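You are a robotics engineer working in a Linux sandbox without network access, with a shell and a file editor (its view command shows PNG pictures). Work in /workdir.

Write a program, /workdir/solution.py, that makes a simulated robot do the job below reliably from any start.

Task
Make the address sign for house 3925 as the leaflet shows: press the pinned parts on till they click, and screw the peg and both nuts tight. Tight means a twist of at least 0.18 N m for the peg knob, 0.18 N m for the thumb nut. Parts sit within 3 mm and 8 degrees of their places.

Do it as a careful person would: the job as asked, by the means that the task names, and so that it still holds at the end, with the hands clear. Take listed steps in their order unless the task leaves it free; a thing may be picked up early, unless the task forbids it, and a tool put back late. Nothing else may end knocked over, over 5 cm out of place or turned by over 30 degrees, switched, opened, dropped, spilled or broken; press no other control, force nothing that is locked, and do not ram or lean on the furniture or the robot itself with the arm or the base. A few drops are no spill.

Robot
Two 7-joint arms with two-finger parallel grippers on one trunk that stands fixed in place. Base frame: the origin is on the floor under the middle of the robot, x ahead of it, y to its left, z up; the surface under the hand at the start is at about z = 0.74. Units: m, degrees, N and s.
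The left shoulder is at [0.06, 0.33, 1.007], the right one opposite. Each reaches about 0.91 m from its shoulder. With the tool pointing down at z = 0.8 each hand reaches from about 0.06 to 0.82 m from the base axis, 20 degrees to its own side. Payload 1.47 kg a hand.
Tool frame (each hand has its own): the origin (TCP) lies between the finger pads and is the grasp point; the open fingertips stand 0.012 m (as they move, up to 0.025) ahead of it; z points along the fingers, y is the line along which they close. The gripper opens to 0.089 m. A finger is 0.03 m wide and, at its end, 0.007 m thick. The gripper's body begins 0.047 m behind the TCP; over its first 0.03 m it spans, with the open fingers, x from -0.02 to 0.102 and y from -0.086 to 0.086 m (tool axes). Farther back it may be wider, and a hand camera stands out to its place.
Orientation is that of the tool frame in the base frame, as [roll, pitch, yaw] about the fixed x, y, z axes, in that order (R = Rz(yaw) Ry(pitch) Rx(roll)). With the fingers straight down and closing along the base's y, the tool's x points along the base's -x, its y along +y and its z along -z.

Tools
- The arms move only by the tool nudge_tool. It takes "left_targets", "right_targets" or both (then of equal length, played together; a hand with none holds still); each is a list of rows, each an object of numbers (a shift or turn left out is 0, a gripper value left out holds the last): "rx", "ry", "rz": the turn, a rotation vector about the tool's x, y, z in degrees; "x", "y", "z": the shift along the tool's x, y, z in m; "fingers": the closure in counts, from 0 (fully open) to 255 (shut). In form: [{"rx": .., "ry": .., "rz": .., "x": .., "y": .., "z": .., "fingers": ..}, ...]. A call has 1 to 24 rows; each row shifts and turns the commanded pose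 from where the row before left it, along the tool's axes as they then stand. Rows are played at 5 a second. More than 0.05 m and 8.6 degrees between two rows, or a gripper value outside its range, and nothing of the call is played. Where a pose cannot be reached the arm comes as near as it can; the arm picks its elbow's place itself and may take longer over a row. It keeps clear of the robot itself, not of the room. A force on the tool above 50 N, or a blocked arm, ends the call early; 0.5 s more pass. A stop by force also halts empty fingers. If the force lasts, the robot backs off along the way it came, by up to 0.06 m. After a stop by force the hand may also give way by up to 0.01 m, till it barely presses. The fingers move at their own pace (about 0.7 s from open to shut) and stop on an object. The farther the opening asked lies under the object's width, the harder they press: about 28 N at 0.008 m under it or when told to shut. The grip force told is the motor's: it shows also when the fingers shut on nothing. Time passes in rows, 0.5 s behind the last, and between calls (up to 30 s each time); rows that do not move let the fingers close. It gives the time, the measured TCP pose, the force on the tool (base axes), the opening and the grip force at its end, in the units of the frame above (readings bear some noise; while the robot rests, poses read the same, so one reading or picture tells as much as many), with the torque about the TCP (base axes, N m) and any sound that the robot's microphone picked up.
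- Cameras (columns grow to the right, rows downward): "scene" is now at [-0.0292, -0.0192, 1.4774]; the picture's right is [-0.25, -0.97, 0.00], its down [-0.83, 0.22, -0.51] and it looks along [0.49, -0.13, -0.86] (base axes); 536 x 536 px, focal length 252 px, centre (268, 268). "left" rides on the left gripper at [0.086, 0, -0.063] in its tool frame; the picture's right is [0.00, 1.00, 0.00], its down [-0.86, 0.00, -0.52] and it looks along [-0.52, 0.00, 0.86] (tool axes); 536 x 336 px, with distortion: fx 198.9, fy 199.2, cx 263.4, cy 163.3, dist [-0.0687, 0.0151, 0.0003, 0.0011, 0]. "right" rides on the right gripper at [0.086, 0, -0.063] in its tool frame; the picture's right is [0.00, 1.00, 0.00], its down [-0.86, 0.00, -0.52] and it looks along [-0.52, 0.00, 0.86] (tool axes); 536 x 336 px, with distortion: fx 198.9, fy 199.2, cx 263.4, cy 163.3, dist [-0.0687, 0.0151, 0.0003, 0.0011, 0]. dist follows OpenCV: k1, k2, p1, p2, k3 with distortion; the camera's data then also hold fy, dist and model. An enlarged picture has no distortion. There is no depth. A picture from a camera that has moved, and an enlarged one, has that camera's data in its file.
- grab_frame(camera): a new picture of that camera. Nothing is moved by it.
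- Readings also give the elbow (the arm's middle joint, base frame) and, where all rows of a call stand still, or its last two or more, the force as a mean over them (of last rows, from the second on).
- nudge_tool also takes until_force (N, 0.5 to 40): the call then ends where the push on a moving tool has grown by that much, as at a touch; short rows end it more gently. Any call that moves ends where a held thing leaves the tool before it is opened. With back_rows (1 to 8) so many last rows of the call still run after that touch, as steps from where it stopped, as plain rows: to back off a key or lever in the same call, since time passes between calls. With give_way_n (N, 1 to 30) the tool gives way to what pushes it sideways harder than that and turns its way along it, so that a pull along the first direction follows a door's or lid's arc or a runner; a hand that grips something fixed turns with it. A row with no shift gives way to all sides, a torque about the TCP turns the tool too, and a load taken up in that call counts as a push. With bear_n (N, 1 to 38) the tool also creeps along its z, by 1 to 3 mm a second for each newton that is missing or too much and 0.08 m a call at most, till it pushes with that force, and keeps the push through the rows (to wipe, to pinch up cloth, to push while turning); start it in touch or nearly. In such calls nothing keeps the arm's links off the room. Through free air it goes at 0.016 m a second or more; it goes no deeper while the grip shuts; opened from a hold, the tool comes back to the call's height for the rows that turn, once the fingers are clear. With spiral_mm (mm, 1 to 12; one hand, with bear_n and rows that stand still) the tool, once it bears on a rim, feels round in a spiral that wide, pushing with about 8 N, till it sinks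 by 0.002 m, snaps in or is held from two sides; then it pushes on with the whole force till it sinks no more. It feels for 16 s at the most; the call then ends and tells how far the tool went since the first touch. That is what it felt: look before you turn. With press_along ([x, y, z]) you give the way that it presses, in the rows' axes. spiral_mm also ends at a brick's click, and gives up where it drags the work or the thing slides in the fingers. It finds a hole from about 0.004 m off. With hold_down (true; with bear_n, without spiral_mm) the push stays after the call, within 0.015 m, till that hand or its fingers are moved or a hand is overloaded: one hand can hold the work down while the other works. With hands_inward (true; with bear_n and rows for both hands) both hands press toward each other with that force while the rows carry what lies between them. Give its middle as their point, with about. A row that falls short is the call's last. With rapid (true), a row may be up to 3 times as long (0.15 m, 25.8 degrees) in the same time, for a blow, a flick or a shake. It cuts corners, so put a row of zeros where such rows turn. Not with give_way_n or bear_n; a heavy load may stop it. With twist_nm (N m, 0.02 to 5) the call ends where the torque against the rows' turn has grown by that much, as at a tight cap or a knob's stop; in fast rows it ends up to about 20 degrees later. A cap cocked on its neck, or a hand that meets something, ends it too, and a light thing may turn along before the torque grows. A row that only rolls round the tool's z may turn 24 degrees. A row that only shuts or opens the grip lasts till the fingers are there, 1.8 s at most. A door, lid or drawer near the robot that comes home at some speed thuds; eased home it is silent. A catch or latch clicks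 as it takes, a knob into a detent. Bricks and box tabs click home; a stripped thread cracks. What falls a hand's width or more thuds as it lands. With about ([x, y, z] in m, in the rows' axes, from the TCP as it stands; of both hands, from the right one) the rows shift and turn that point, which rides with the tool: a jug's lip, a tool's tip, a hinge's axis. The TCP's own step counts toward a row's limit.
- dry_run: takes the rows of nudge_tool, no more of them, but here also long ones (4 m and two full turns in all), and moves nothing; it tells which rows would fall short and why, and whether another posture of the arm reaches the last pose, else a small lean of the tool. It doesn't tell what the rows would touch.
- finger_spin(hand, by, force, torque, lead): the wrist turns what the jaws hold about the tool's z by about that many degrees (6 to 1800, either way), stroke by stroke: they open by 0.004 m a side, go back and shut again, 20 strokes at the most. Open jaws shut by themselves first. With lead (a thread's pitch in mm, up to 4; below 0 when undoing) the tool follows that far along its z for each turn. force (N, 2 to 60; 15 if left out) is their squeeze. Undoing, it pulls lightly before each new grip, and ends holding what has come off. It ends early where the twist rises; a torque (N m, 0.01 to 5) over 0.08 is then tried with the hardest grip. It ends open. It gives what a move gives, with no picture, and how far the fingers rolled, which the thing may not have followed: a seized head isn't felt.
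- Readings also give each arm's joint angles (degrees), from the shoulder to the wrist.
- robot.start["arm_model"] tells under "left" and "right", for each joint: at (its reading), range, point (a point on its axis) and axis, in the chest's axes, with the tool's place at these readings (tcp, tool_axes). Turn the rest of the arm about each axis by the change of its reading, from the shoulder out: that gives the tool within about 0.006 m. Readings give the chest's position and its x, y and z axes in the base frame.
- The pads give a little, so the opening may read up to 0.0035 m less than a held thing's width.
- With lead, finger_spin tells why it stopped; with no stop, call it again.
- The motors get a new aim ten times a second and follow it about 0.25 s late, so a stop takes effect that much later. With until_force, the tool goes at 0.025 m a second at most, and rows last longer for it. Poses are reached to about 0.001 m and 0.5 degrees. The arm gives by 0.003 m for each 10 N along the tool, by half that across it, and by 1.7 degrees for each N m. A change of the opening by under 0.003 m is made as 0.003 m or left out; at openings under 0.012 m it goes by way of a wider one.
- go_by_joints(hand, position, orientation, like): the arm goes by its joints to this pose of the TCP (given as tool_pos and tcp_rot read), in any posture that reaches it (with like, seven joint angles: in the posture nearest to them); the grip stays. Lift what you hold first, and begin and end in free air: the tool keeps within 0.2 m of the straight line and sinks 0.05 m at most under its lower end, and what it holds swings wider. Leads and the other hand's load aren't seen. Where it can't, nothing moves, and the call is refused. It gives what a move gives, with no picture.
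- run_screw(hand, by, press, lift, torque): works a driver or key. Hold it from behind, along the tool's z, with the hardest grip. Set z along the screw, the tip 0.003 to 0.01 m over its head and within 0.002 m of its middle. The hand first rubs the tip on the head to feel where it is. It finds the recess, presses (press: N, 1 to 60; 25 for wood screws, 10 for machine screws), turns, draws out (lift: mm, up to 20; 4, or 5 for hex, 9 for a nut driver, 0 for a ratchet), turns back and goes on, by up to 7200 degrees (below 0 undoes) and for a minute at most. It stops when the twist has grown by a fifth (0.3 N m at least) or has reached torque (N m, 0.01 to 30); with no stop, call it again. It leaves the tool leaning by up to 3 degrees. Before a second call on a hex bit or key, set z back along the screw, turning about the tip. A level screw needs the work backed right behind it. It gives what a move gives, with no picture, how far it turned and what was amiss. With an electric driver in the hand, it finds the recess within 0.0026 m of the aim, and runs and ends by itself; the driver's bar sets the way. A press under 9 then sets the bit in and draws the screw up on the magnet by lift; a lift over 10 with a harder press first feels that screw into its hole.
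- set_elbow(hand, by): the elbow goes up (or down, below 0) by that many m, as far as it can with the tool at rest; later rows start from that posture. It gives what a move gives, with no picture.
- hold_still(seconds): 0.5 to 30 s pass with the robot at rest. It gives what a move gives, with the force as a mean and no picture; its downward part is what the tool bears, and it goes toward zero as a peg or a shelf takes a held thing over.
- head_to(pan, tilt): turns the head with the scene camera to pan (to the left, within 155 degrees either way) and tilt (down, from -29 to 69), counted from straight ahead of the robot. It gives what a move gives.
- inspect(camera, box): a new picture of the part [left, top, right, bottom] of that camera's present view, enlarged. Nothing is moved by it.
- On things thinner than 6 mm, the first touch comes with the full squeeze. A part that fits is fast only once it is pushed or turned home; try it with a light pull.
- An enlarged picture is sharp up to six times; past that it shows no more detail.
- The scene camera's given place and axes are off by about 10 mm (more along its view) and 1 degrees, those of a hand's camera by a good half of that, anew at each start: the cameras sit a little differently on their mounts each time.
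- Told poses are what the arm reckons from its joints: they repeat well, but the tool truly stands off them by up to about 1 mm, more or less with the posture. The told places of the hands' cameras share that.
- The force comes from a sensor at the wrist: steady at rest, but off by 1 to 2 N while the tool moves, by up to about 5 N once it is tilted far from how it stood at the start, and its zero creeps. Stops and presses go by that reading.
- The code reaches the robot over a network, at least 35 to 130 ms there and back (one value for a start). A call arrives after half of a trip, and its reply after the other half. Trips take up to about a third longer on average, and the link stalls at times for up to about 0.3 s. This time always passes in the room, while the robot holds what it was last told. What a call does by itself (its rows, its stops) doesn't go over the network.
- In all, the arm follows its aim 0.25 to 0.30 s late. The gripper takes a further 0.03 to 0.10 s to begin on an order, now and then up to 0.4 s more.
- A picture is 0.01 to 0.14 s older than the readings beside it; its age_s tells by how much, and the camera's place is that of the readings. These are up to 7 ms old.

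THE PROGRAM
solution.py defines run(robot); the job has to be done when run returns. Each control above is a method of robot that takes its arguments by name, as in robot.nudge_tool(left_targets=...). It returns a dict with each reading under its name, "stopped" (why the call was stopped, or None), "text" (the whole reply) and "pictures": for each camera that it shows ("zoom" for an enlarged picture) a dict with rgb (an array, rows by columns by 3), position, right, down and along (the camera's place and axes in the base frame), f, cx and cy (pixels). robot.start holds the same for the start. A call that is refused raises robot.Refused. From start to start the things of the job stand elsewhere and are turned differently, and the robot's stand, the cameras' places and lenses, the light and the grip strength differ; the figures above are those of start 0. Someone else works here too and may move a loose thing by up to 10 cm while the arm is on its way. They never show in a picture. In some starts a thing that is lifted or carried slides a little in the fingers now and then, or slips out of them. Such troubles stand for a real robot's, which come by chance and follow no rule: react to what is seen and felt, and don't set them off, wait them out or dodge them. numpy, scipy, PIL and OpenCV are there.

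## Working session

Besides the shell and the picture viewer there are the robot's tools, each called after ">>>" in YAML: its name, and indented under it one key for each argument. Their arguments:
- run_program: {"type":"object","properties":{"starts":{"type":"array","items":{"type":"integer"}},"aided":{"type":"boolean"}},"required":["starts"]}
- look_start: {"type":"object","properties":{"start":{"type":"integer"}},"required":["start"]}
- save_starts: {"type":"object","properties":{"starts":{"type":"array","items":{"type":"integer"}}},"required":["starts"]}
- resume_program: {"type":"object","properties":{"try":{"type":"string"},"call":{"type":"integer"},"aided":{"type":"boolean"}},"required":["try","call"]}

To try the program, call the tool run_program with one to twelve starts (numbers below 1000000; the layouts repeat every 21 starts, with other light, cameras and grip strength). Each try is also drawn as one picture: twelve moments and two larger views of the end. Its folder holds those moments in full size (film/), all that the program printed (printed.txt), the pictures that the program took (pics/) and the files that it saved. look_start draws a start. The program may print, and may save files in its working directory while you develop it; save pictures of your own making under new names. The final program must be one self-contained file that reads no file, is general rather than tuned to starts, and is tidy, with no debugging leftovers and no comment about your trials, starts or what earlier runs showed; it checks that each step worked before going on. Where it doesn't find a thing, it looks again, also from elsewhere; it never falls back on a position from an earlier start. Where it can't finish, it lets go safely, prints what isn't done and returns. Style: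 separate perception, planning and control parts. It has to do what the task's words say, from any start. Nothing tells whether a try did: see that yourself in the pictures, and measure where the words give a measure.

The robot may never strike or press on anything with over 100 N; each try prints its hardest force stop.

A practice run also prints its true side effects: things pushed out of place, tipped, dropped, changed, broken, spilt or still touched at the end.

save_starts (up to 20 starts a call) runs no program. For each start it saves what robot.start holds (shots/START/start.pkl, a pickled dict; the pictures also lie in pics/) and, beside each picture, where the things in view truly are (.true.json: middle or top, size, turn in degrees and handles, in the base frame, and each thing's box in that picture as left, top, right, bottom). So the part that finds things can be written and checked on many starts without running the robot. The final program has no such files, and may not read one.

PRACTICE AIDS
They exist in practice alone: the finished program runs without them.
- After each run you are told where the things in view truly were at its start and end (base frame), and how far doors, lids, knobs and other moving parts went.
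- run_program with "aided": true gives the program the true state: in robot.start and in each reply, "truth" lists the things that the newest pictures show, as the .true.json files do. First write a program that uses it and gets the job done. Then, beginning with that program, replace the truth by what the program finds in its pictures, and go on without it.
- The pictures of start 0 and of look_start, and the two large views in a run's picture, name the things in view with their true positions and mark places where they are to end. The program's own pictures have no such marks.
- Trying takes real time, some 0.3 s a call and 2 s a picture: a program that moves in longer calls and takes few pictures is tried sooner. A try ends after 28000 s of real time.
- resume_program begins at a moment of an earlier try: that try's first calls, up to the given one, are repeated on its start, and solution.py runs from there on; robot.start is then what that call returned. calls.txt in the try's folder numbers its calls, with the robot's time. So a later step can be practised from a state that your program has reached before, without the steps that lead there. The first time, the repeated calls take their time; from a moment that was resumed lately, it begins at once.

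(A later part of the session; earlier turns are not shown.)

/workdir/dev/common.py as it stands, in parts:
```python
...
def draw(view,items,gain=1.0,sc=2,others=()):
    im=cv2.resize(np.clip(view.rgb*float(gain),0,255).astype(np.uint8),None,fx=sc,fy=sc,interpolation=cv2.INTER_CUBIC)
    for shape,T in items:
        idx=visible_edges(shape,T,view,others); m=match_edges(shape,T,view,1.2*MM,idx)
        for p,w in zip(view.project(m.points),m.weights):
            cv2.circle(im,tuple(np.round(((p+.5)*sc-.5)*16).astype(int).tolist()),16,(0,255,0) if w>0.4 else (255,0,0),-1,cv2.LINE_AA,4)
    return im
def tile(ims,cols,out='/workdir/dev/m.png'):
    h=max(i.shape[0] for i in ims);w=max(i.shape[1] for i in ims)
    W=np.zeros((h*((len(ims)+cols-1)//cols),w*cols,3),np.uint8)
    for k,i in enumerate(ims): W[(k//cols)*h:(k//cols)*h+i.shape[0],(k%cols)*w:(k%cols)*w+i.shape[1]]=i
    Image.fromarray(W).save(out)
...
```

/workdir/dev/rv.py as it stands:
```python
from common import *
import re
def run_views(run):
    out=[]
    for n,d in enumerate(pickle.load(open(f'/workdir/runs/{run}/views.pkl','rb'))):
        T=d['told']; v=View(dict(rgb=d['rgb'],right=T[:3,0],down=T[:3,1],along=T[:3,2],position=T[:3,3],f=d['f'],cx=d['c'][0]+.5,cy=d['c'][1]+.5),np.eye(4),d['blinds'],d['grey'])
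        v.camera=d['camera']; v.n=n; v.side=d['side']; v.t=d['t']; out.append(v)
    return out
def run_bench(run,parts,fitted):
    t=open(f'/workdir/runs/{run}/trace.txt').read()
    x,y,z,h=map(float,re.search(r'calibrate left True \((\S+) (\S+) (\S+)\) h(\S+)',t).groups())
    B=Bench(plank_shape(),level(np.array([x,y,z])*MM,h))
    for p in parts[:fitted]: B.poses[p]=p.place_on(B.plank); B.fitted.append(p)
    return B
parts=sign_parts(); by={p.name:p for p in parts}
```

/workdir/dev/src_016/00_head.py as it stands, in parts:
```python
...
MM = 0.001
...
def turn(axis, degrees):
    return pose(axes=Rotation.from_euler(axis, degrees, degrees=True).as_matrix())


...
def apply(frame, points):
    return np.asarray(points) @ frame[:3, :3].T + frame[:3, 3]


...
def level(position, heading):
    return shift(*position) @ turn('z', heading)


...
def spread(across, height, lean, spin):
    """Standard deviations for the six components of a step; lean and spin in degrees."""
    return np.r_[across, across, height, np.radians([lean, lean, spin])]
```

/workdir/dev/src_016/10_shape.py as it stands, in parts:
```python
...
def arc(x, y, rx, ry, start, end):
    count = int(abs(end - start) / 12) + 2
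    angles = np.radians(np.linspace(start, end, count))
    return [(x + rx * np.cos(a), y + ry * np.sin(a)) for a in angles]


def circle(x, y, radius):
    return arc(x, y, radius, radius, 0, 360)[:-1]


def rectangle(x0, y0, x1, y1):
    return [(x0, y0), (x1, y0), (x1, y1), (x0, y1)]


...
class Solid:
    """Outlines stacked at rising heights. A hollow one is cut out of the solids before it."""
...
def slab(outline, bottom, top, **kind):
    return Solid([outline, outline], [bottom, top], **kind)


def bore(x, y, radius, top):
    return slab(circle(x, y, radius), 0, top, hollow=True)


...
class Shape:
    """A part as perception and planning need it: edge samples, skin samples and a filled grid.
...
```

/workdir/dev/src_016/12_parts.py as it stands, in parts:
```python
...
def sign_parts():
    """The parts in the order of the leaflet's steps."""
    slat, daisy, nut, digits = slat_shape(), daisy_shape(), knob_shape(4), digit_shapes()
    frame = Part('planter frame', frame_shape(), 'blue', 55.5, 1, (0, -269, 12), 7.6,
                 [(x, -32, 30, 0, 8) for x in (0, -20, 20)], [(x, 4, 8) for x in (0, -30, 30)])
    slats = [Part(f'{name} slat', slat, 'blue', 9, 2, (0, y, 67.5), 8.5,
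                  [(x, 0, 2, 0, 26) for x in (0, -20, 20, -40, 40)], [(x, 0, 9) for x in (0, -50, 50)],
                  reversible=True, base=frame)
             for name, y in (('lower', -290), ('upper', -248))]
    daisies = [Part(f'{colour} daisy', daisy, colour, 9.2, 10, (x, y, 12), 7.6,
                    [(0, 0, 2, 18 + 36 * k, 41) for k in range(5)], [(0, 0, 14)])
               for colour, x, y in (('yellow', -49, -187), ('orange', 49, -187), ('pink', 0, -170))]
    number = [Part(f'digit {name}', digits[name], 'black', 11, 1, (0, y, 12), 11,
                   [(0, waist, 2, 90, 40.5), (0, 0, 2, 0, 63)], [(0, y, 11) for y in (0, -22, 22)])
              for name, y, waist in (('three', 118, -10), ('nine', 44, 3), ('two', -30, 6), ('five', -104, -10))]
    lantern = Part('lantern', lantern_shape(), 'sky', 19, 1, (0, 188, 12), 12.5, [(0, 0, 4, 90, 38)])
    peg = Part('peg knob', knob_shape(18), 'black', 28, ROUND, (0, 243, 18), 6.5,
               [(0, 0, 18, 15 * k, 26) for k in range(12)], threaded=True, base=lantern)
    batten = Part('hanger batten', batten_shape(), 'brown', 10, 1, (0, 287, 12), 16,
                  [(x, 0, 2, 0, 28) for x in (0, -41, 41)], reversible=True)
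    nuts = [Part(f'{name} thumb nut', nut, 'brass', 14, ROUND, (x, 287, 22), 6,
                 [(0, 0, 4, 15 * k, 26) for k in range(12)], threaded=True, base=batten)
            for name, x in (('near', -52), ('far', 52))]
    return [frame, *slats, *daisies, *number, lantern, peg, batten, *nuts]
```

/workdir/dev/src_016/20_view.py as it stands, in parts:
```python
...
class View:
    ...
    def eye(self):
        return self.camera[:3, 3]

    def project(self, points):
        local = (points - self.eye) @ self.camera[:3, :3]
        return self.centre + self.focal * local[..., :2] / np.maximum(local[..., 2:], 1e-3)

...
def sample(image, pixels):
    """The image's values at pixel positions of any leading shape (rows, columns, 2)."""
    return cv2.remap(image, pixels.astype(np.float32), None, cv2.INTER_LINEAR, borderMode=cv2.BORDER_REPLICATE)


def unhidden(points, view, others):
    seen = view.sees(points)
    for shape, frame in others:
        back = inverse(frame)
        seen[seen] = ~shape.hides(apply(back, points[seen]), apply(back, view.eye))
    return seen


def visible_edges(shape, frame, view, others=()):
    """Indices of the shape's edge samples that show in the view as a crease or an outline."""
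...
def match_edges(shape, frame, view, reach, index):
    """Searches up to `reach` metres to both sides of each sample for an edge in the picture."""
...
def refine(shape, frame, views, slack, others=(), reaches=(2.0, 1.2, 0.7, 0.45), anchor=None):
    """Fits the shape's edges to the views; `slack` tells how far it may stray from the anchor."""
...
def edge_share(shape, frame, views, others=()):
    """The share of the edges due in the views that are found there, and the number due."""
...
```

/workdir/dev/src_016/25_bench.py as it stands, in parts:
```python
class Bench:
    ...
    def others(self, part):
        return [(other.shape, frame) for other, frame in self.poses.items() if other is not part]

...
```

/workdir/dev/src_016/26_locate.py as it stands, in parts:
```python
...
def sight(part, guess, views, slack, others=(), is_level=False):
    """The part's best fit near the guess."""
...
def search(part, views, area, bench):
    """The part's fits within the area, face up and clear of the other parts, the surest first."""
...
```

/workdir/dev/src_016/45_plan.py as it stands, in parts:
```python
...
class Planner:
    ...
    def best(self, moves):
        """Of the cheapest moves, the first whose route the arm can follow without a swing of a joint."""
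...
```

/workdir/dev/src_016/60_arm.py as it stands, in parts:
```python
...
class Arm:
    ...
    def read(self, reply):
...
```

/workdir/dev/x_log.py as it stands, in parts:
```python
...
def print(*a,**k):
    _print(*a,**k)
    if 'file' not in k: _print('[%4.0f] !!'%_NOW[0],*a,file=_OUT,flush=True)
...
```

View /workdir/dev/m.png

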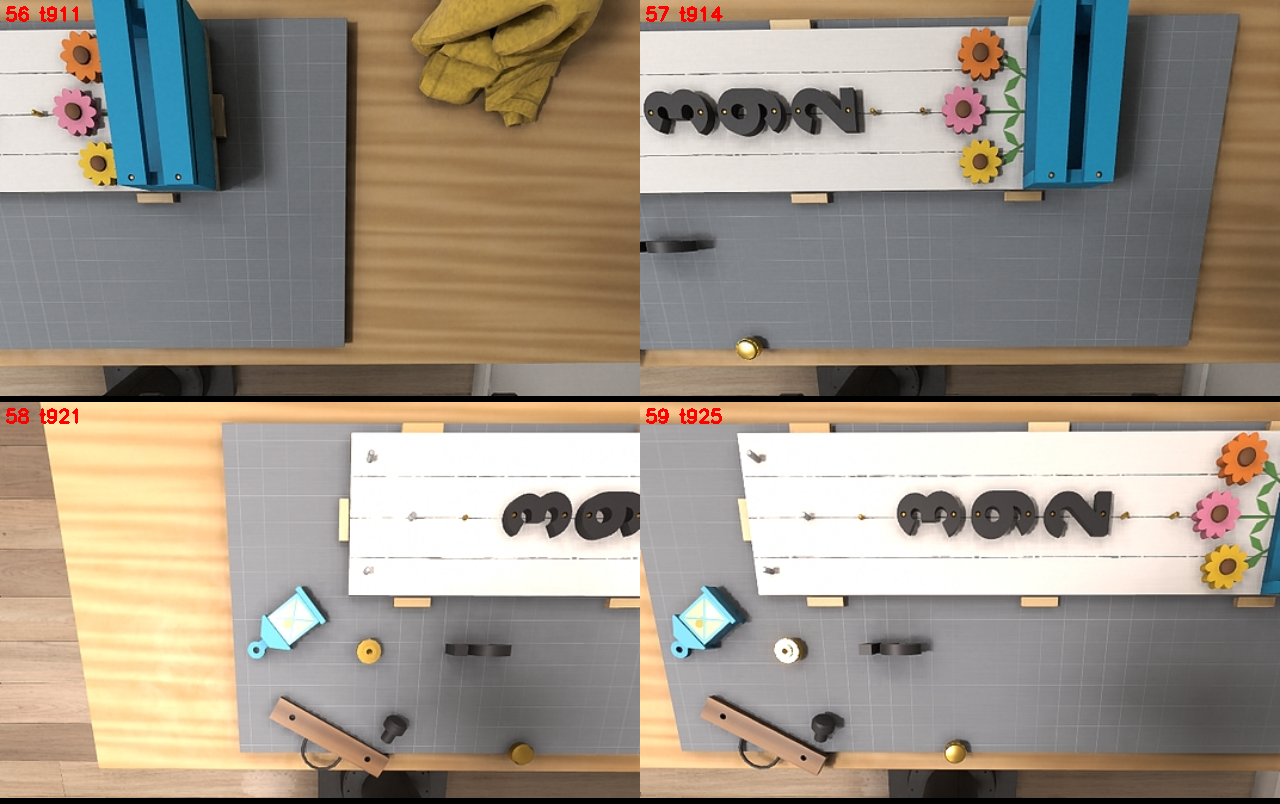

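```bash
cd /workdir/dev; export OMP_NUM_THREADS=1; cat > t36.py <<'E'
from rv import *
p=by['hanger batten']; ims=[]
for s in (20,26,27,28,29,30,31,32,33,35,38):
    run=f'016_start{s}'; V=run_views(run); txt=open(f'/workdir/runs/{run}/trace.txt').read(); txt=txt[txt.rindex('MOVE hanger batten final'):]
    m=re.search(r'confirm (\d+) \((\S+) (\S+) (\S+)\) h(\S+)',txt); B=run_bench(run,parts,12)
    F=level(np.array([float(m[k]) for k in (2,3,4)])*MM,float(m[5])); v=V[int(m[1])]; out=[]
    for vs in ([v],V[0:2]):
        out.append(' '.join('%.2f'%sight(p,G,vs,spread(MM,.6*MM,.4,1)).confidence for G in (F,F@turn('z',180))))
    m=re.search(r'held (\d+) \S+ .* at \((\S+) (\S+) (\S+)\) h(\S+)',txt); H=level(np.array([float(m[k]) for k in (2,3,4)])*MM,float(m[5])); w=V[int(m[1])]
    out.append(' '.join('%.2f'%edge_share(p.shape,refine(p.shape,G,[w],spread(MM,MM,1,1)),[w],B.others(p))[0] for G in (H,H@turn('z',180))))
    print(s,'confirm | survey | held:',' | '.join(out))
    if s in (29,30,35): ims+=[draw(v,[(p.shape,refine(p.shape,F,[v],spread(MM,MM,1,1)))],sc=1),draw(w,[(p.shape,refine(p.shape,H,[w],spread(MM,MM,1,1)))],sc=1)]
tile(ims,2)
E
python3 t36.py; sed -n '/\[1271\]/,$p' ../runs/016_start29/trace.txt | cut -c1-170 | grep -v note | head -50
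```

```text
20 confirm | survey | held: 0.78 0.70 | 0.41 0.37 | 0.90 0.91
26 confirm | survey | held: 0.66 0.51 | 0.32 0.26 | 0.73 0.60
27 confirm | survey | held: 0.64 0.58 | 0.37 0.31 | 0.80 0.79
28 confirm | survey | held: 0.72 0.57 | 0.07 0.08 | 0.14 0.21
29 confirm | survey | held: 0.75 0.63 | 0.33 0.28 | 0.92 0.91
30 confirm | survey | held: 0.73 0.62 | 0.37 0.34 | 0.83 0.82
31 confirm | survey | held: 0.77 0.66 | 0.41 0.39 | 0.86 0.86
32 confirm | survey | held: 0.70 0.58 | 0.47 0.40 | 0.70 0.62
33 confirm | survey | held: 0.67 0.55 | 0.41 0.37 | 0.74 0.64
35 confirm | survey | held: 0.77 0.70 | 0.37 0.33 | 0.92 0.91
38 confirm | survey | held: 0.71 0.60 | 0.32 0.26 | 0.84 0.84
[1271]       left (624.2 361.6 807.9) h-156.1 t179.9 gap 39.1 [-1.8  0.1 -0.3] fingers rolled: 31.0 | strokes: 2 | stopped: the twist at the wrist rose to the torque aske
[1273]    verify 71
[1296]    examine far thumb nut [72, 73, 74] 0.49 (399.0 170.8 759.5) h4.3 t145.1
[1296] MOVE far thumb nut aside right cost 49.0 slant 18/62 from (399.0 170.8 759.5) h4.3 t145.1 to (463.1 195.4 775.8) h0.2 t66.0
[1329]    confirm 75 (398.6 170.9 756.6) h3.5 t134.3 was (399.0 170.8 759.5) h4.3 t145.1
[1334]    picked gap 26.8 j [57. 48. -1. 78.  1. 65. 48.]
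[1344]       right (395.8 212.3 808.2) h165.4 t118.2 gap 36.0 [-0.1  1.2 -0.9] right hand out of reach, approached as far as the arm can: row 6 (row 6: the arm would meet
[1345]       right (396.0 212.3 808.0) h165.4 t118.1 gap 36.0 [-0.1  1.3 -0.9] right hand out of reach, approached as far as the arm can: row 1 (row 1: the arm would meet
[1369]    examine far thumb nut [76, 77, 78] 0.64 (450.7 198.4 772.7) h-47.3 t179.0
[1369] MOVE far thumb nut aside right cost 56.7 slant 51/56 from (450.7 198.4 772.7) h-47.3 t179.0 to (510.1 226.1 777.9) h-59.8 t72.0
[1406]    confirm 79 (452.9 198.2 771.2) h-39.6 t179.6 was (450.7 198.4 772.7) h-47.3 t179.0
[1411]    picked gap 26.4 j [ 66.  41.  -3. 101. -84.  41. -52.]
[1446]    examine far thumb nut [80, 81, 82] 0.66 (489.3 251.8 772.8) h-64.9 t178.9
[1446] MOVE far thumb nut aside right cost 56.7 slant 51/56 from (489.3 251.8 772.8) h-64.9 t178.9 to (510.1 226.1 777.9) h-59.8 t72.0
[1490]    confirm 83 (492.7 251.3 771.1) h-39.4 t179.5 was (489.3 251.8 772.8) h-64.9 t178.9
[1495]    picked gap 26.4 j [ 66.  52.  -4.  82. -73.  44. -63.]
[1505]       right (519.4 211.5 781.2) h-60.0 t123.9 gap 26.4 [ 0.5 -0.2  1.2] stopped in row 8 (right hand): the force on the tool changed by as much as was asked; the c
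[1533]    examine far thumb nut [84, 85, 86] 0.64 (491.6 255.1 772.8) h-129.4 t179.4
[1533] MOVE far thumb nut aside left cost 58.4 slant 51/59 from (491.6 255.1 772.8) h-129.4 t179.4 to (542.8 265.5 777.1) h-119.8 t69.0
[1566]    confirm 87 (493.6 253.9 772.6) h-27.3 t178.5 was (491.6 255.1 772.8) h-129.4 t179.4
[1570]    picked gap 26.8 j [  3.   7.  -1. 151. 135.  34.  20.]
[1604]    examine far thumb nut [88, 89, 90] 0.64 (537.2 297.6 772.8) h-143.6 t179.1
[1604] MOVE far thumb nut aside left cost 64.4 slant 34/61 from (537.2 297.6 772.8) h-143.6 t179.1 to (540.5 304.7 769.7) h-179.8 t84.0
[1636]    confirm 91 (537.0 295.7 772.2) h-173.7 t179.0 was (537.2 297.6 772.8) h-143.6 t179.1
[1640]    picked gap 26.4 j [-12.  25.   2. 119.  44.  54.  45.]
[1648]       left (542.0 290.4 780.5) h-90.6 t119.1 gap 26.4 [-2.  -0.2 -0.4] stopped in row 8 (left hand): the force on the tool changed by as much as was asked; the com
[1676]    examine far thumb nut [92, 93, 94] 0.64 (541.8 304.3 769.5) h-141.2 t89.8
[1676] MOVE far thumb nut aside left cost 18.7 slant 38/52 from (541.8 304.3 769.5) h-141.2 t89.8 to (540.5 313.6 760.2) h-119.8 t0.0
[1703]    confirm 95 (541.5 305.1 769.0) h-139.8 t89.3 was (541.8 304.3 769.5) h-141.2 t89.8
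[1707]    picked gap 26.4 j [-17.  24.   3. 122.  49.  51.  38.]
[1715]       left (546.1 294.3 782.3) h-74.9 t128.0 gap 26.4 [-2.5 -0.2  0.8] stopped in row 8 (left hand): the force on the tool changed by as much as was asked; the com
[1742]    examine far thumb nut [96, 97, 98] 0.70 (541.1 313.5 754.4) h4.6 t0.5
[1742] MOVE far thumb nut final left cost 2.9 slant 0/0 from (541.1 313.4 755.1) h4.6 t0.0 to (727.4 361.2 777.1) h0.2 t0.0
[1773]    confirm 99 (540.8 313.5 754.8) h11.0 t0.2 was (541.1 313.4 755.1) h4.6 t0.0
[1778]    picked gap 26.8 j [  2.  19.   0. 126.  -0.  35. -32.]
[1782]    held 100 0.86 (0.2 0.1 0.5) h-0.4 t0.4 at (727.3 361.0 791.9) h-0.4 t0.5
[1782]    seat 0.85 (-0.4 0.5 0.0) h0.0 t0.0
[1786]       left (726.2 362.1 811.9) h-171.9 t179.6 gap 26.8 [-1.6  0.   0.2] stopped in row 5 (left hand): the force on the tool changed by as much as was asked; the co
[1786]    height 5.6 (0.3 0.4 5.6) h0.0 t0.3
[1848]       left (726.3 362.3 810.2) h141.5 t179.3 gap 40.4 [-1.4 -0.3  0.1] fingers rolled: 1020.0 | strokes: 7
[1908]       left (725.8 361.4 808.0) h104.7 t179.4 gap 40.4 [-1.5 -0.1  0.3] fingers rolled: 900.0 | strokes: 6
[1932]       left (726.5 361.3 808.3) h47.7 t179.6 gap 39.6 [-1.8  0.   0.5] fingers rolled: 63.0 | strokes: 3 | stopped: the twist at the wrist rose to the torque asked 
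[1933]    verify 101
[1940] !! The sign is complete.
[1940] !! sim 1940 s, real 3212 s
```

View /workdir/dev/m.png

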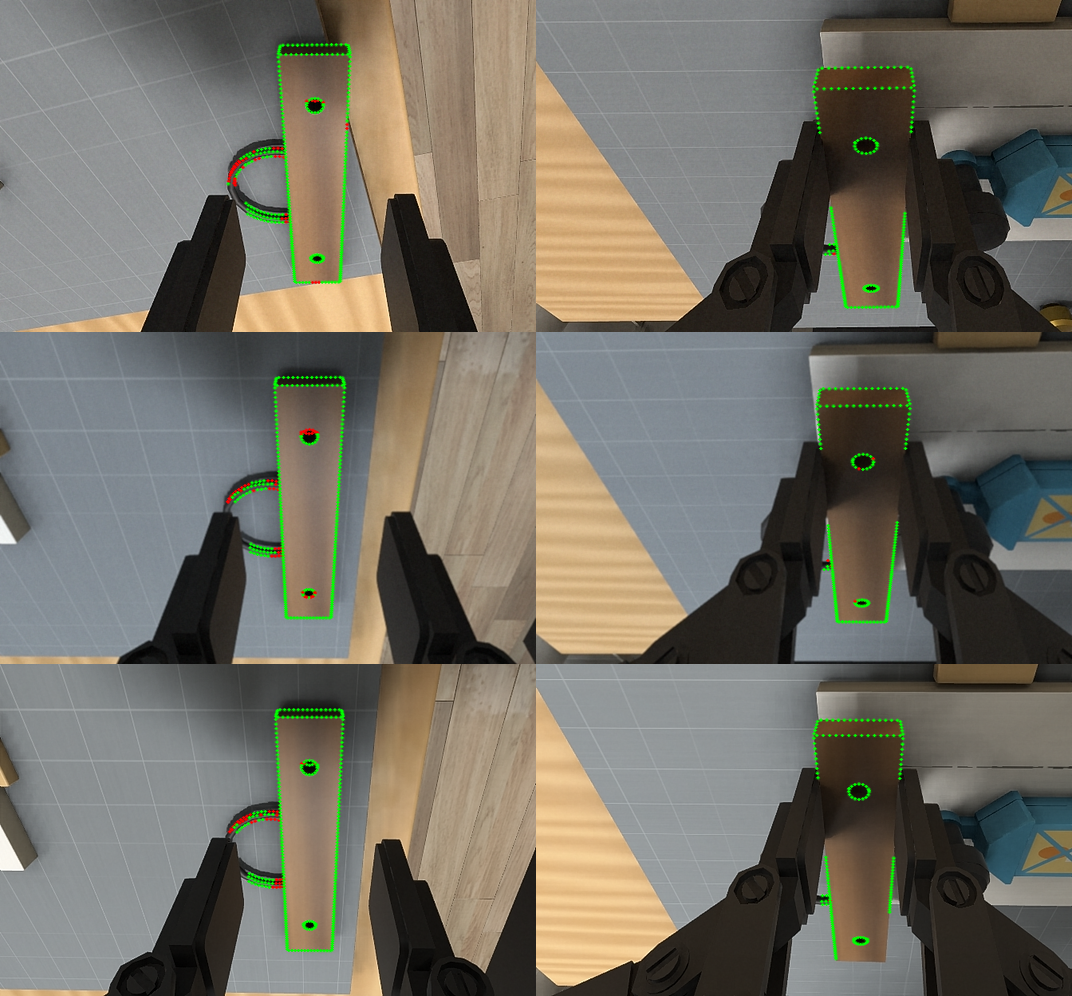

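```bash
cd /workdir/dev; export OMP_NUM_THREADS=1; cat > t37.py <<'E'
from rv import *
p=by['hanger batten']; data=[]
bar=Shape([slab(rectangle(-75.3,-14,75.3,14),0,10),bore(-52,0,3.6,10),bore(52,0,3.6,10)],step=2.0)
for s in (20,26,27,29,30,31,32,33,35,38):
    run=f'016_start{s}'; V=run_views(run); txt=open(f'/workdir/runs/{run}/trace.txt').read(); txt=txt[txt.rindex('MOVE hanger batten final'):]
    m=re.search(r'confirm (\d+) \((\S+) (\S+) (\S+)\) h(\S+)',txt)
    F=level(np.array([float(m[k]) for k in (2,3,4)])*MM,float(m[5])); v=V[int(m[1])]
    data.append((v,refine(bar,F,[v],spread(MM,.6*MM,.5,1))))
    m=re.search(r'held (\d+) \S+ .* at \((\S+) (\S+) (\S+)\) h(\S+)',txt); H=level(np.array([float(m[k]) for k in (2,3,4)])*MM,float(m[5])); w=V[int(m[1])]
    data.append((w,refine(bar,H,[w],spread(MM,MM,1,1))))
for run,ks,F in (('016_start30',(55,56,57),level((.3944,.2203,.7548),-89.8)),):
    V=run_views(run); vs=[V[k] for k in ks]; F=refine(bar,F,vs,spread(MM,MM,1,1)); data+=[(v,F) for v in vs]
# darkness along a candidate centre line
from scipy.optimize import minimize
def cost(q):
    cy,rx,ry,z=q; a=np.radians(np.linspace(-8,188,80)); P=np.c_[rx*np.cos(a),cy+ry*np.sin(a),np.full(80,z)]*MM; tot=[]
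    for v,F in data:
        W=apply(F,P); ok=unhidden(W,v,[(bar,F)])
        if ok.sum()<15: continue
        g=v.cache.setdefault('g',cv2.GaussianBlur(np.log(v.tones).mean(2),(0,0),2.5)-cv2.GaussianBlur(np.log(v.tones).mean(2),(0,0),9))
        tot.append(sample(g,v.project(W[ok])[None]).mean())
    return np.mean(tot)
q0=np.array([20,23.3,23.3,5.2]); print(cost(q0)); r=minimize(cost,q0,method='Nelder-Mead',options=dict(initial_simplex=np.r_[[q0],q0+2*np.eye(4)],maxfev=250)); print(r.x,r.fun)
ims=[]
for v,F in data[-3:]+data[2:5]:
    cy,rx,ry,z=r.x; a=np.radians(np.linspace(-8,188,25)); W=apply(F,np.c_[rx*np.cos(a),cy+ry*np.sin(a),np.full(25,z)]*MM); px=v.project(W); c=px.mean(0)
    im=cv2.resize(np.clip(v.rgb*1.5,0,255).astype(np.uint8),None,fx=3,fy=3,interpolation=cv2.INTER_CUBIC)
    for q in px: cv2.circle(im,tuple(np.round((q+.5)*3).astype(int).tolist()),2,(0,255,0),-1)
    x,y=np.maximum((c*3-210).astype(int),0); ims.append(im[y:y+420,x:x+420])
tile(ims,3)
E
python3 t37.py
```

```text
-0.27337015
[19.7973 24.2451 23.9608  2.9754] -0.3289600908756256
```

View /workdir/dev/m.png

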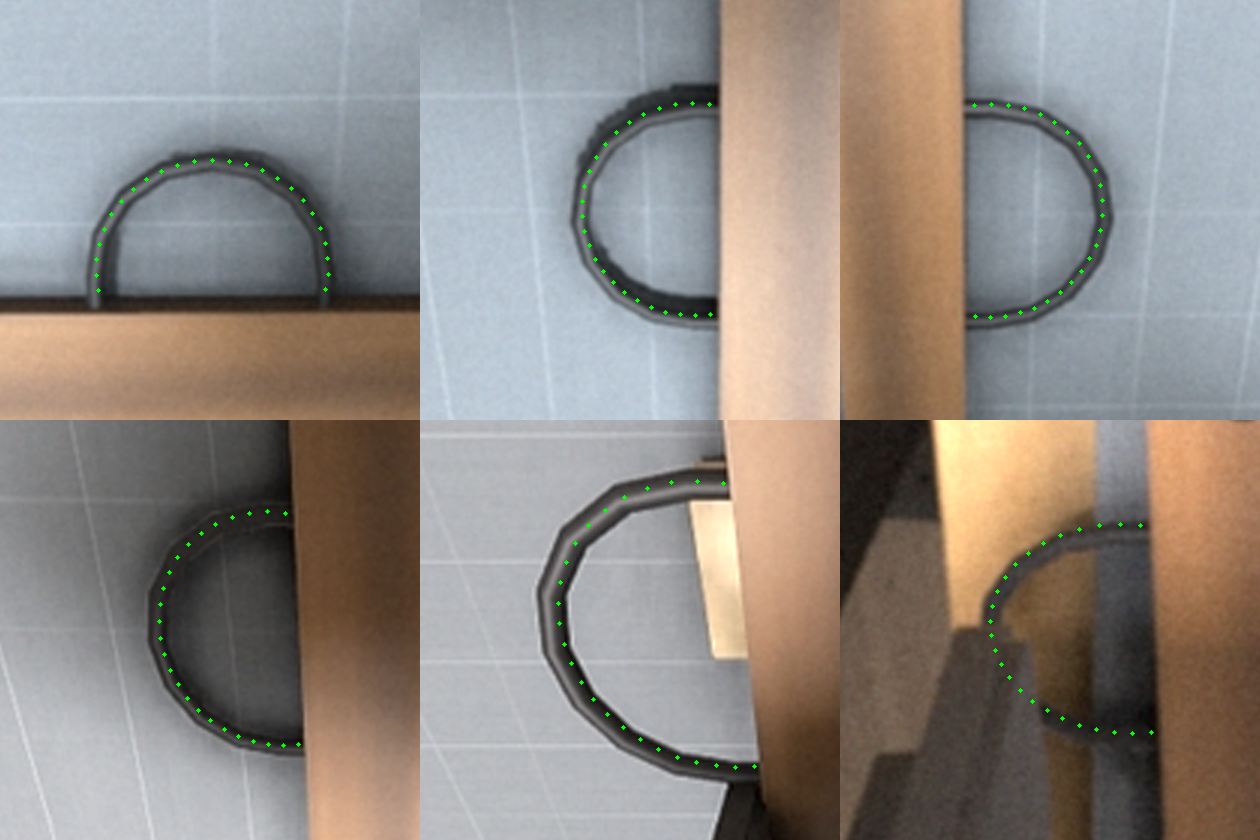

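```bash
cd /workdir/dev; export OMP_NUM_THREADS=1; sed -n '1,/^# darkness/p' t37.py > t38.py; cat >> t38.py <<'E'
def mk(cy,R,z,r):
    a=np.radians(np.arange(-75,76,30))
    loops=[arc(0,cy,R+w,R+w,-16,196)+arc(0,cy,R-w,R-w,196,-16) for w in r*np.cos(a)]
    return Shape([Solid(loops,z+r*np.sin(a),coloured=False),slab(rectangle(-75.3,-14,75.3,14),0,10),bore(-52,0,3.6,10),bore(52,0,3.6,10)],step=2.0)
def score(q):
    S=mk(*q); w=[]
    for v,F in data:
        idx=visible_edges(S,F,v); idx=idx[S.edges[idx,1]>15*MM]; w+=list(match_edges(S,F,v,1.2*MM,idx).weights)
    return np.mean(w),len(w)
q=np.array([20,24,5,1.5]); best=score(q); print(best)
for st in (.6,.3,.15):
    for rep in range(2):
        for k in range(4):
            for sg in (1,-1):
                r=q.copy(); r[k]+=sg*st*(.4 if k==3 else 1); s=score(r)
                if s[0]>best[0]: q,best=r,s
    print(q,best)
E
timeout 500 python3 t38.py
```

```text
(np.float64(0.3800249311263096), 1215)
[20.6  24.    4.4   1.26] (np.float64(0.43395892251806384), 1240)
[20.6  24.    4.4   1.26] (np.float64(0.43395892251806384), 1240)
[20.6  24.    4.4   1.26] (np.float64(0.43395892251806384), 1240)
```

```bash
cd /workdir/dev; cat t25.py; cat t17.py | head -30
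```

```text
from t18 import *
def show(B,ch,p,steps=3):
    pl=Planner(B,ch)
    for k in range(steps):
        t=time.time(); m=pl.next_move(p)
        if m is None: print('   NO MOVE',p.name,fmt(B.poses[p]),'%.0fs'%(time.time()-t)); return
        c=ch[m.pick.side]; j=c.solve(m.pick.tool); tw=c.twist(j,m.pick.tool,m.put.tool)
        R=pl.route(m.part,inverse(m.pick.grip.tool),m.pick.grip.width,m.pick.tool,m.put.tool,tw); js=[c.solve(r) for r in R]
        ok=all(j is not None for j in js) and np.abs(np.diff(js,axis=0)).max()
        low=apply(m.put.part_pose,m.part.shape.skin)[:,2].min()-B.plank[2,3]
        print('  ',m.part.name,'final' if m.final else 'aside',m.pick.side,'cost %.1f slant %.0f/%.0f'%(m.cost,slant_of(m.pick.tool),slant_of(m.put.tool)),fmt(m.pick.part_pose),'->',fmt(m.put.part_pose),'drop %.1f'%(low*1000),'tw %.0f'%tw,ok and round(ok),'%.0fs'%(time.time()-t),flush=True)
        if m.final: return
        F=m.put.part_pose; sh=m.part.shape
        if tilt_of(F)>(40 if m.part.threaded else 77):
            ax=unit(np.cross(UP,F[:3,2])); F=stepped(sh,F,np.r_[0,0,0,ax*np.radians(90-tilt_of(F))]); F=shift(z=B.plank[2,3]-apply(F,sh.skin)[:,2].min())@F
        else:
            ax=unit(np.cross(UP,F[:3,2])); F=stepped(sh,F,np.r_[0,0,0,-ax*np.radians(tilt_of(F))]); F=B.laid_level(sh,F)
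        B.poses[m.part]=F
if __name__=='__main__':
  s=int(sys.argv[1])
  for name in sys.argv[2:]:
    B,ch=bench_for(s); p=[q for q in parts if q.name.startswith(name)][0]
    for q in parts[:parts.index(p)]: B.poses[q]=q.place_on(B.plank); B.fitted.append(q)
    F=B.poses[p]; F=level(F[:3,3],heading_of(F))
    if name=='far' and s==13: B.poses[p]=pickle.load(open('nut13.pkl','rb'))
    else:
        F=stepped(p.shape,F,np.r_[0,0,0,0,np.radians(180 if name!='peg' else 75),0]); B.poses[p]=shift(z=B.ground(apply(F,p.shape.skin)).max()-apply(F,p.shape.skin)[:,2].min())@F
    print(s,name); show(B,ch,p,4)
from t14 import *
import os
for s in map(int,sys.argv[1:]):
    st=pickle.load(open(f'/workdir/shots/{s}/start.pkl','rb')); ch={k:Chain(st,k) for k in('left','right')}
    if os.path.exists(f'stock{s}.pkl'):
        T,ps=pickle.load(open(f'stock{s}.pkl','rb')); B=Bench(P,T); B.poses={p:ps[p.name] for p in parts}
        for p in parts:
            L=B.laid_level(p.shape,B.poses[p])
            if L is not None and tilt_of(B.poses[p])<5: B.poses[p]=L
    else:
        th={}
        for f in glob.glob(f'/workdir/shots/{s}/pics/*.true.json'):
            T=json.load(open(f)); T=T if isinstance(T,list) else T['things']
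            for t in T: th[(t['name'],tuple(t['centre']))]=t
        b=[t for t in th.values() if t['name'] in('project board','address plank')][0]; c=np.array(b['centre'][:2])+np.array([.085,.005])*(b['name']=='project board')
        B=Bench(P,level((*c,.755),0)); B.poses=truth_poses(th.values(),parts)
    pl=Planner(B,ch); out=[]; t00=time.time()
    for p in parts:
        if p not in B.poses: out.append('?'); continue
        for k in range(4):
            t0=time.time(); m=pl.next_move(p); dt=time.time()-t0
            if m is None: print('  ',s,p.name,'NO MOVE',fmt(B.poses[p]),'%.0fs'%dt); break
            q=m.part; j=ch[m.pick.side].solve(m.pick.tool); tw=ch[m.pick.side].twist(j,m.pick.tool,m.put.tool)
            R=pl.route(q,inverse(m.pick.grip.tool),m.pick.grip.width,m.pick.tool,m.put.tool,tw); js=[ch[m.pick.side].solve(r) for r in R[::2]]
            ok=all(j is not None for j in js) and np.abs(np.diff([j[6] for j in js])).max(initial=0)<60
            if not m.final or m.cost>7 or not ok or dt>8: print('  ',s,p.name,'->',q.name,'final' if m.final else 'aside',m.pick.side,'cost %.1f grip %.1f slant %.0f/%.0f gaps %.0f %.0f'%(m.cost,m.pick.grip.cost,slant_of(m.pick.tool),slant_of(m.put.tool),(m.pick.gap-m.pick.grip.width)*1000,(m.put.gap-m.pick.grip.width)*1000),fmt(m.pick.part_pose),fmt(m.put.part_pose),'route ok' if ok else 'ROUTE BAD','%.0fs'%dt)
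            B.poses[q]=m.put.part_pose if m.final else B.laid_level(q.shape,m.put.part_pose)
            if m.final: B.fitted.append(q); out.append(m.pick.side[0]+'%.0f'%m.cost); break
    print(s,' '.join(out),'%.0fs'%(time.time()-t00),flush=True)
```

```bash
cd /workdir/dev; export OMP_NUM_THREADS=1; diff -rq ../src src_016; cat > t39.py <<'E'
from rv import *
p=by['hanger batten']
def mk(cy,R,z,r,step=2.0):
    a=np.radians(np.arange(-75,76,30))
    loops=[arc(0,cy,R+w,R+w,-16,196)+arc(0,cy,R-w,R-w,196,-16) for w in r*np.cos(a)]
    return Shape([Solid(loops,z+r*np.sin(a),coloured=False),slab(rectangle(-75.3,-14,75.3,14),0,10),bore(-52,0,3.6,10),bore(52,0,3.6,10)],step=step)
def sq(cy,R,z,r):
    return Shape([slab(arc(0,cy,R+r,R+r,-16,196)+arc(0,cy,R-r,R-r,196,-16),z-r,z+r,coloured=False),slab(rectangle(-75.3,-14,75.3,14),0,10),bore(-52,0,3.6,10),bore(52,0,3.6,10)],step=2.0)
models=[p.shape,mk(20.6,24,4.4,1.3),sq(20.6,24,4.4,1.2),sq(20.3,24,4.7,1.3)]
for s in (20,26,27,28,29,30,31,32,33,35,38):
    run=f'016_start{s}'; V=run_views(run); txt=open(f'/workdir/runs/{run}/trace.txt').read(); txt=txt[txt.rindex('MOVE hanger batten final'):]
    m=re.search(r'confirm (\d+) \((\S+) (\S+) (\S+)\) h(\S+)',txt)
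    F=level(np.array([float(m[k]) for k in (2,3,4)])*MM,float(m[5])); v=V[int(m[1])]; out=[]
    for S in models:
        q=replace(p,shape=S); a,b=[sight(q,G,[v],spread(MM,.6*MM,.4,1)).confidence for G in (F,F@turn('z',180))]
        c,d=[sight(q,G,V[0:2],spread(MM,.6*MM,.4,1)).confidence for G in (F,F@turn('z',180))]
        out.append('%.2f %+.2f (%.2f %+.2f)'%(a,a-b,c,c-d))
    print(s,' | '.join(out))
E
timeout 500 python3 t39.py
```

```text
20 0.78 +0.08 (0.41 +0.05) | 0.80 +0.07 (0.41 -0.03) | 0.77 +0.09 (0.40 +0.01) | 0.78 +0.09 (0.40 +0.01)
26 0.66 +0.15 (0.32 +0.06) | 0.72 +0.14 (0.30 +0.03) | 0.67 +0.13 (0.31 +0.04) | 0.68 +0.17 (0.32 +0.05)
27 0.64 +0.06 (0.37 +0.06) | 0.67 +0.05 (0.39 +0.06) | 0.63 +0.06 (0.36 +0.06) | 0.63 +0.05 (0.38 +0.09)
28 0.72 +0.15 (0.07 -0.01) | 0.72 +0.11 (0.09 +0.01) | 0.71 +0.16 (0.08 +0.00) | 0.69 +0.14 (0.08 +0.00)
29 0.75 +0.12 (0.33 +0.05) | 0.77 +0.09 (0.33 +0.03) | 0.71 +0.09 (0.32 +0.09) | 0.75 +0.13 (0.34 +0.07)
30 0.73 +0.11 (0.37 +0.03) | 0.73 +0.07 (0.41 +0.06) | 0.68 +0.08 (0.41 +0.08) | 0.69 +0.08 (0.42 +0.09)
31 0.77 +0.12 (0.41 +0.02) | 0.79 +0.09 (0.44 +0.02) | 0.73 +0.08 (0.42 +0.04) | 0.76 +0.11 (0.41 +0.01)
32 0.70 +0.12 (0.47 +0.07) | 0.74 +0.10 (0.49 +0.06) | 0.70 +0.12 (0.49 +0.10) | 0.72 +0.14 (0.48 +0.09)
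33 0.67 +0.12 (0.41 +0.03) | 0.72 +0.12 (0.42 +0.02) | 0.64 +0.11 (0.42 +0.05) | 0.66 +0.13 (0.42 +0.03)
35 0.77 +0.08 (0.37 +0.04) | 0.80 +0.06 (0.37 +0.01) | 0.77 +0.08 (0.36 +0.03) | 0.78 +0.09 (0.36 +0.02)
38 0.71 +0.11 (0.32 +0.06) | 0.71 +0.07 (0.29 -0.10) | 0.66 +0.07 (0.28 -0.08) | 0.69 +0.10 (0.28 -0.03)
```

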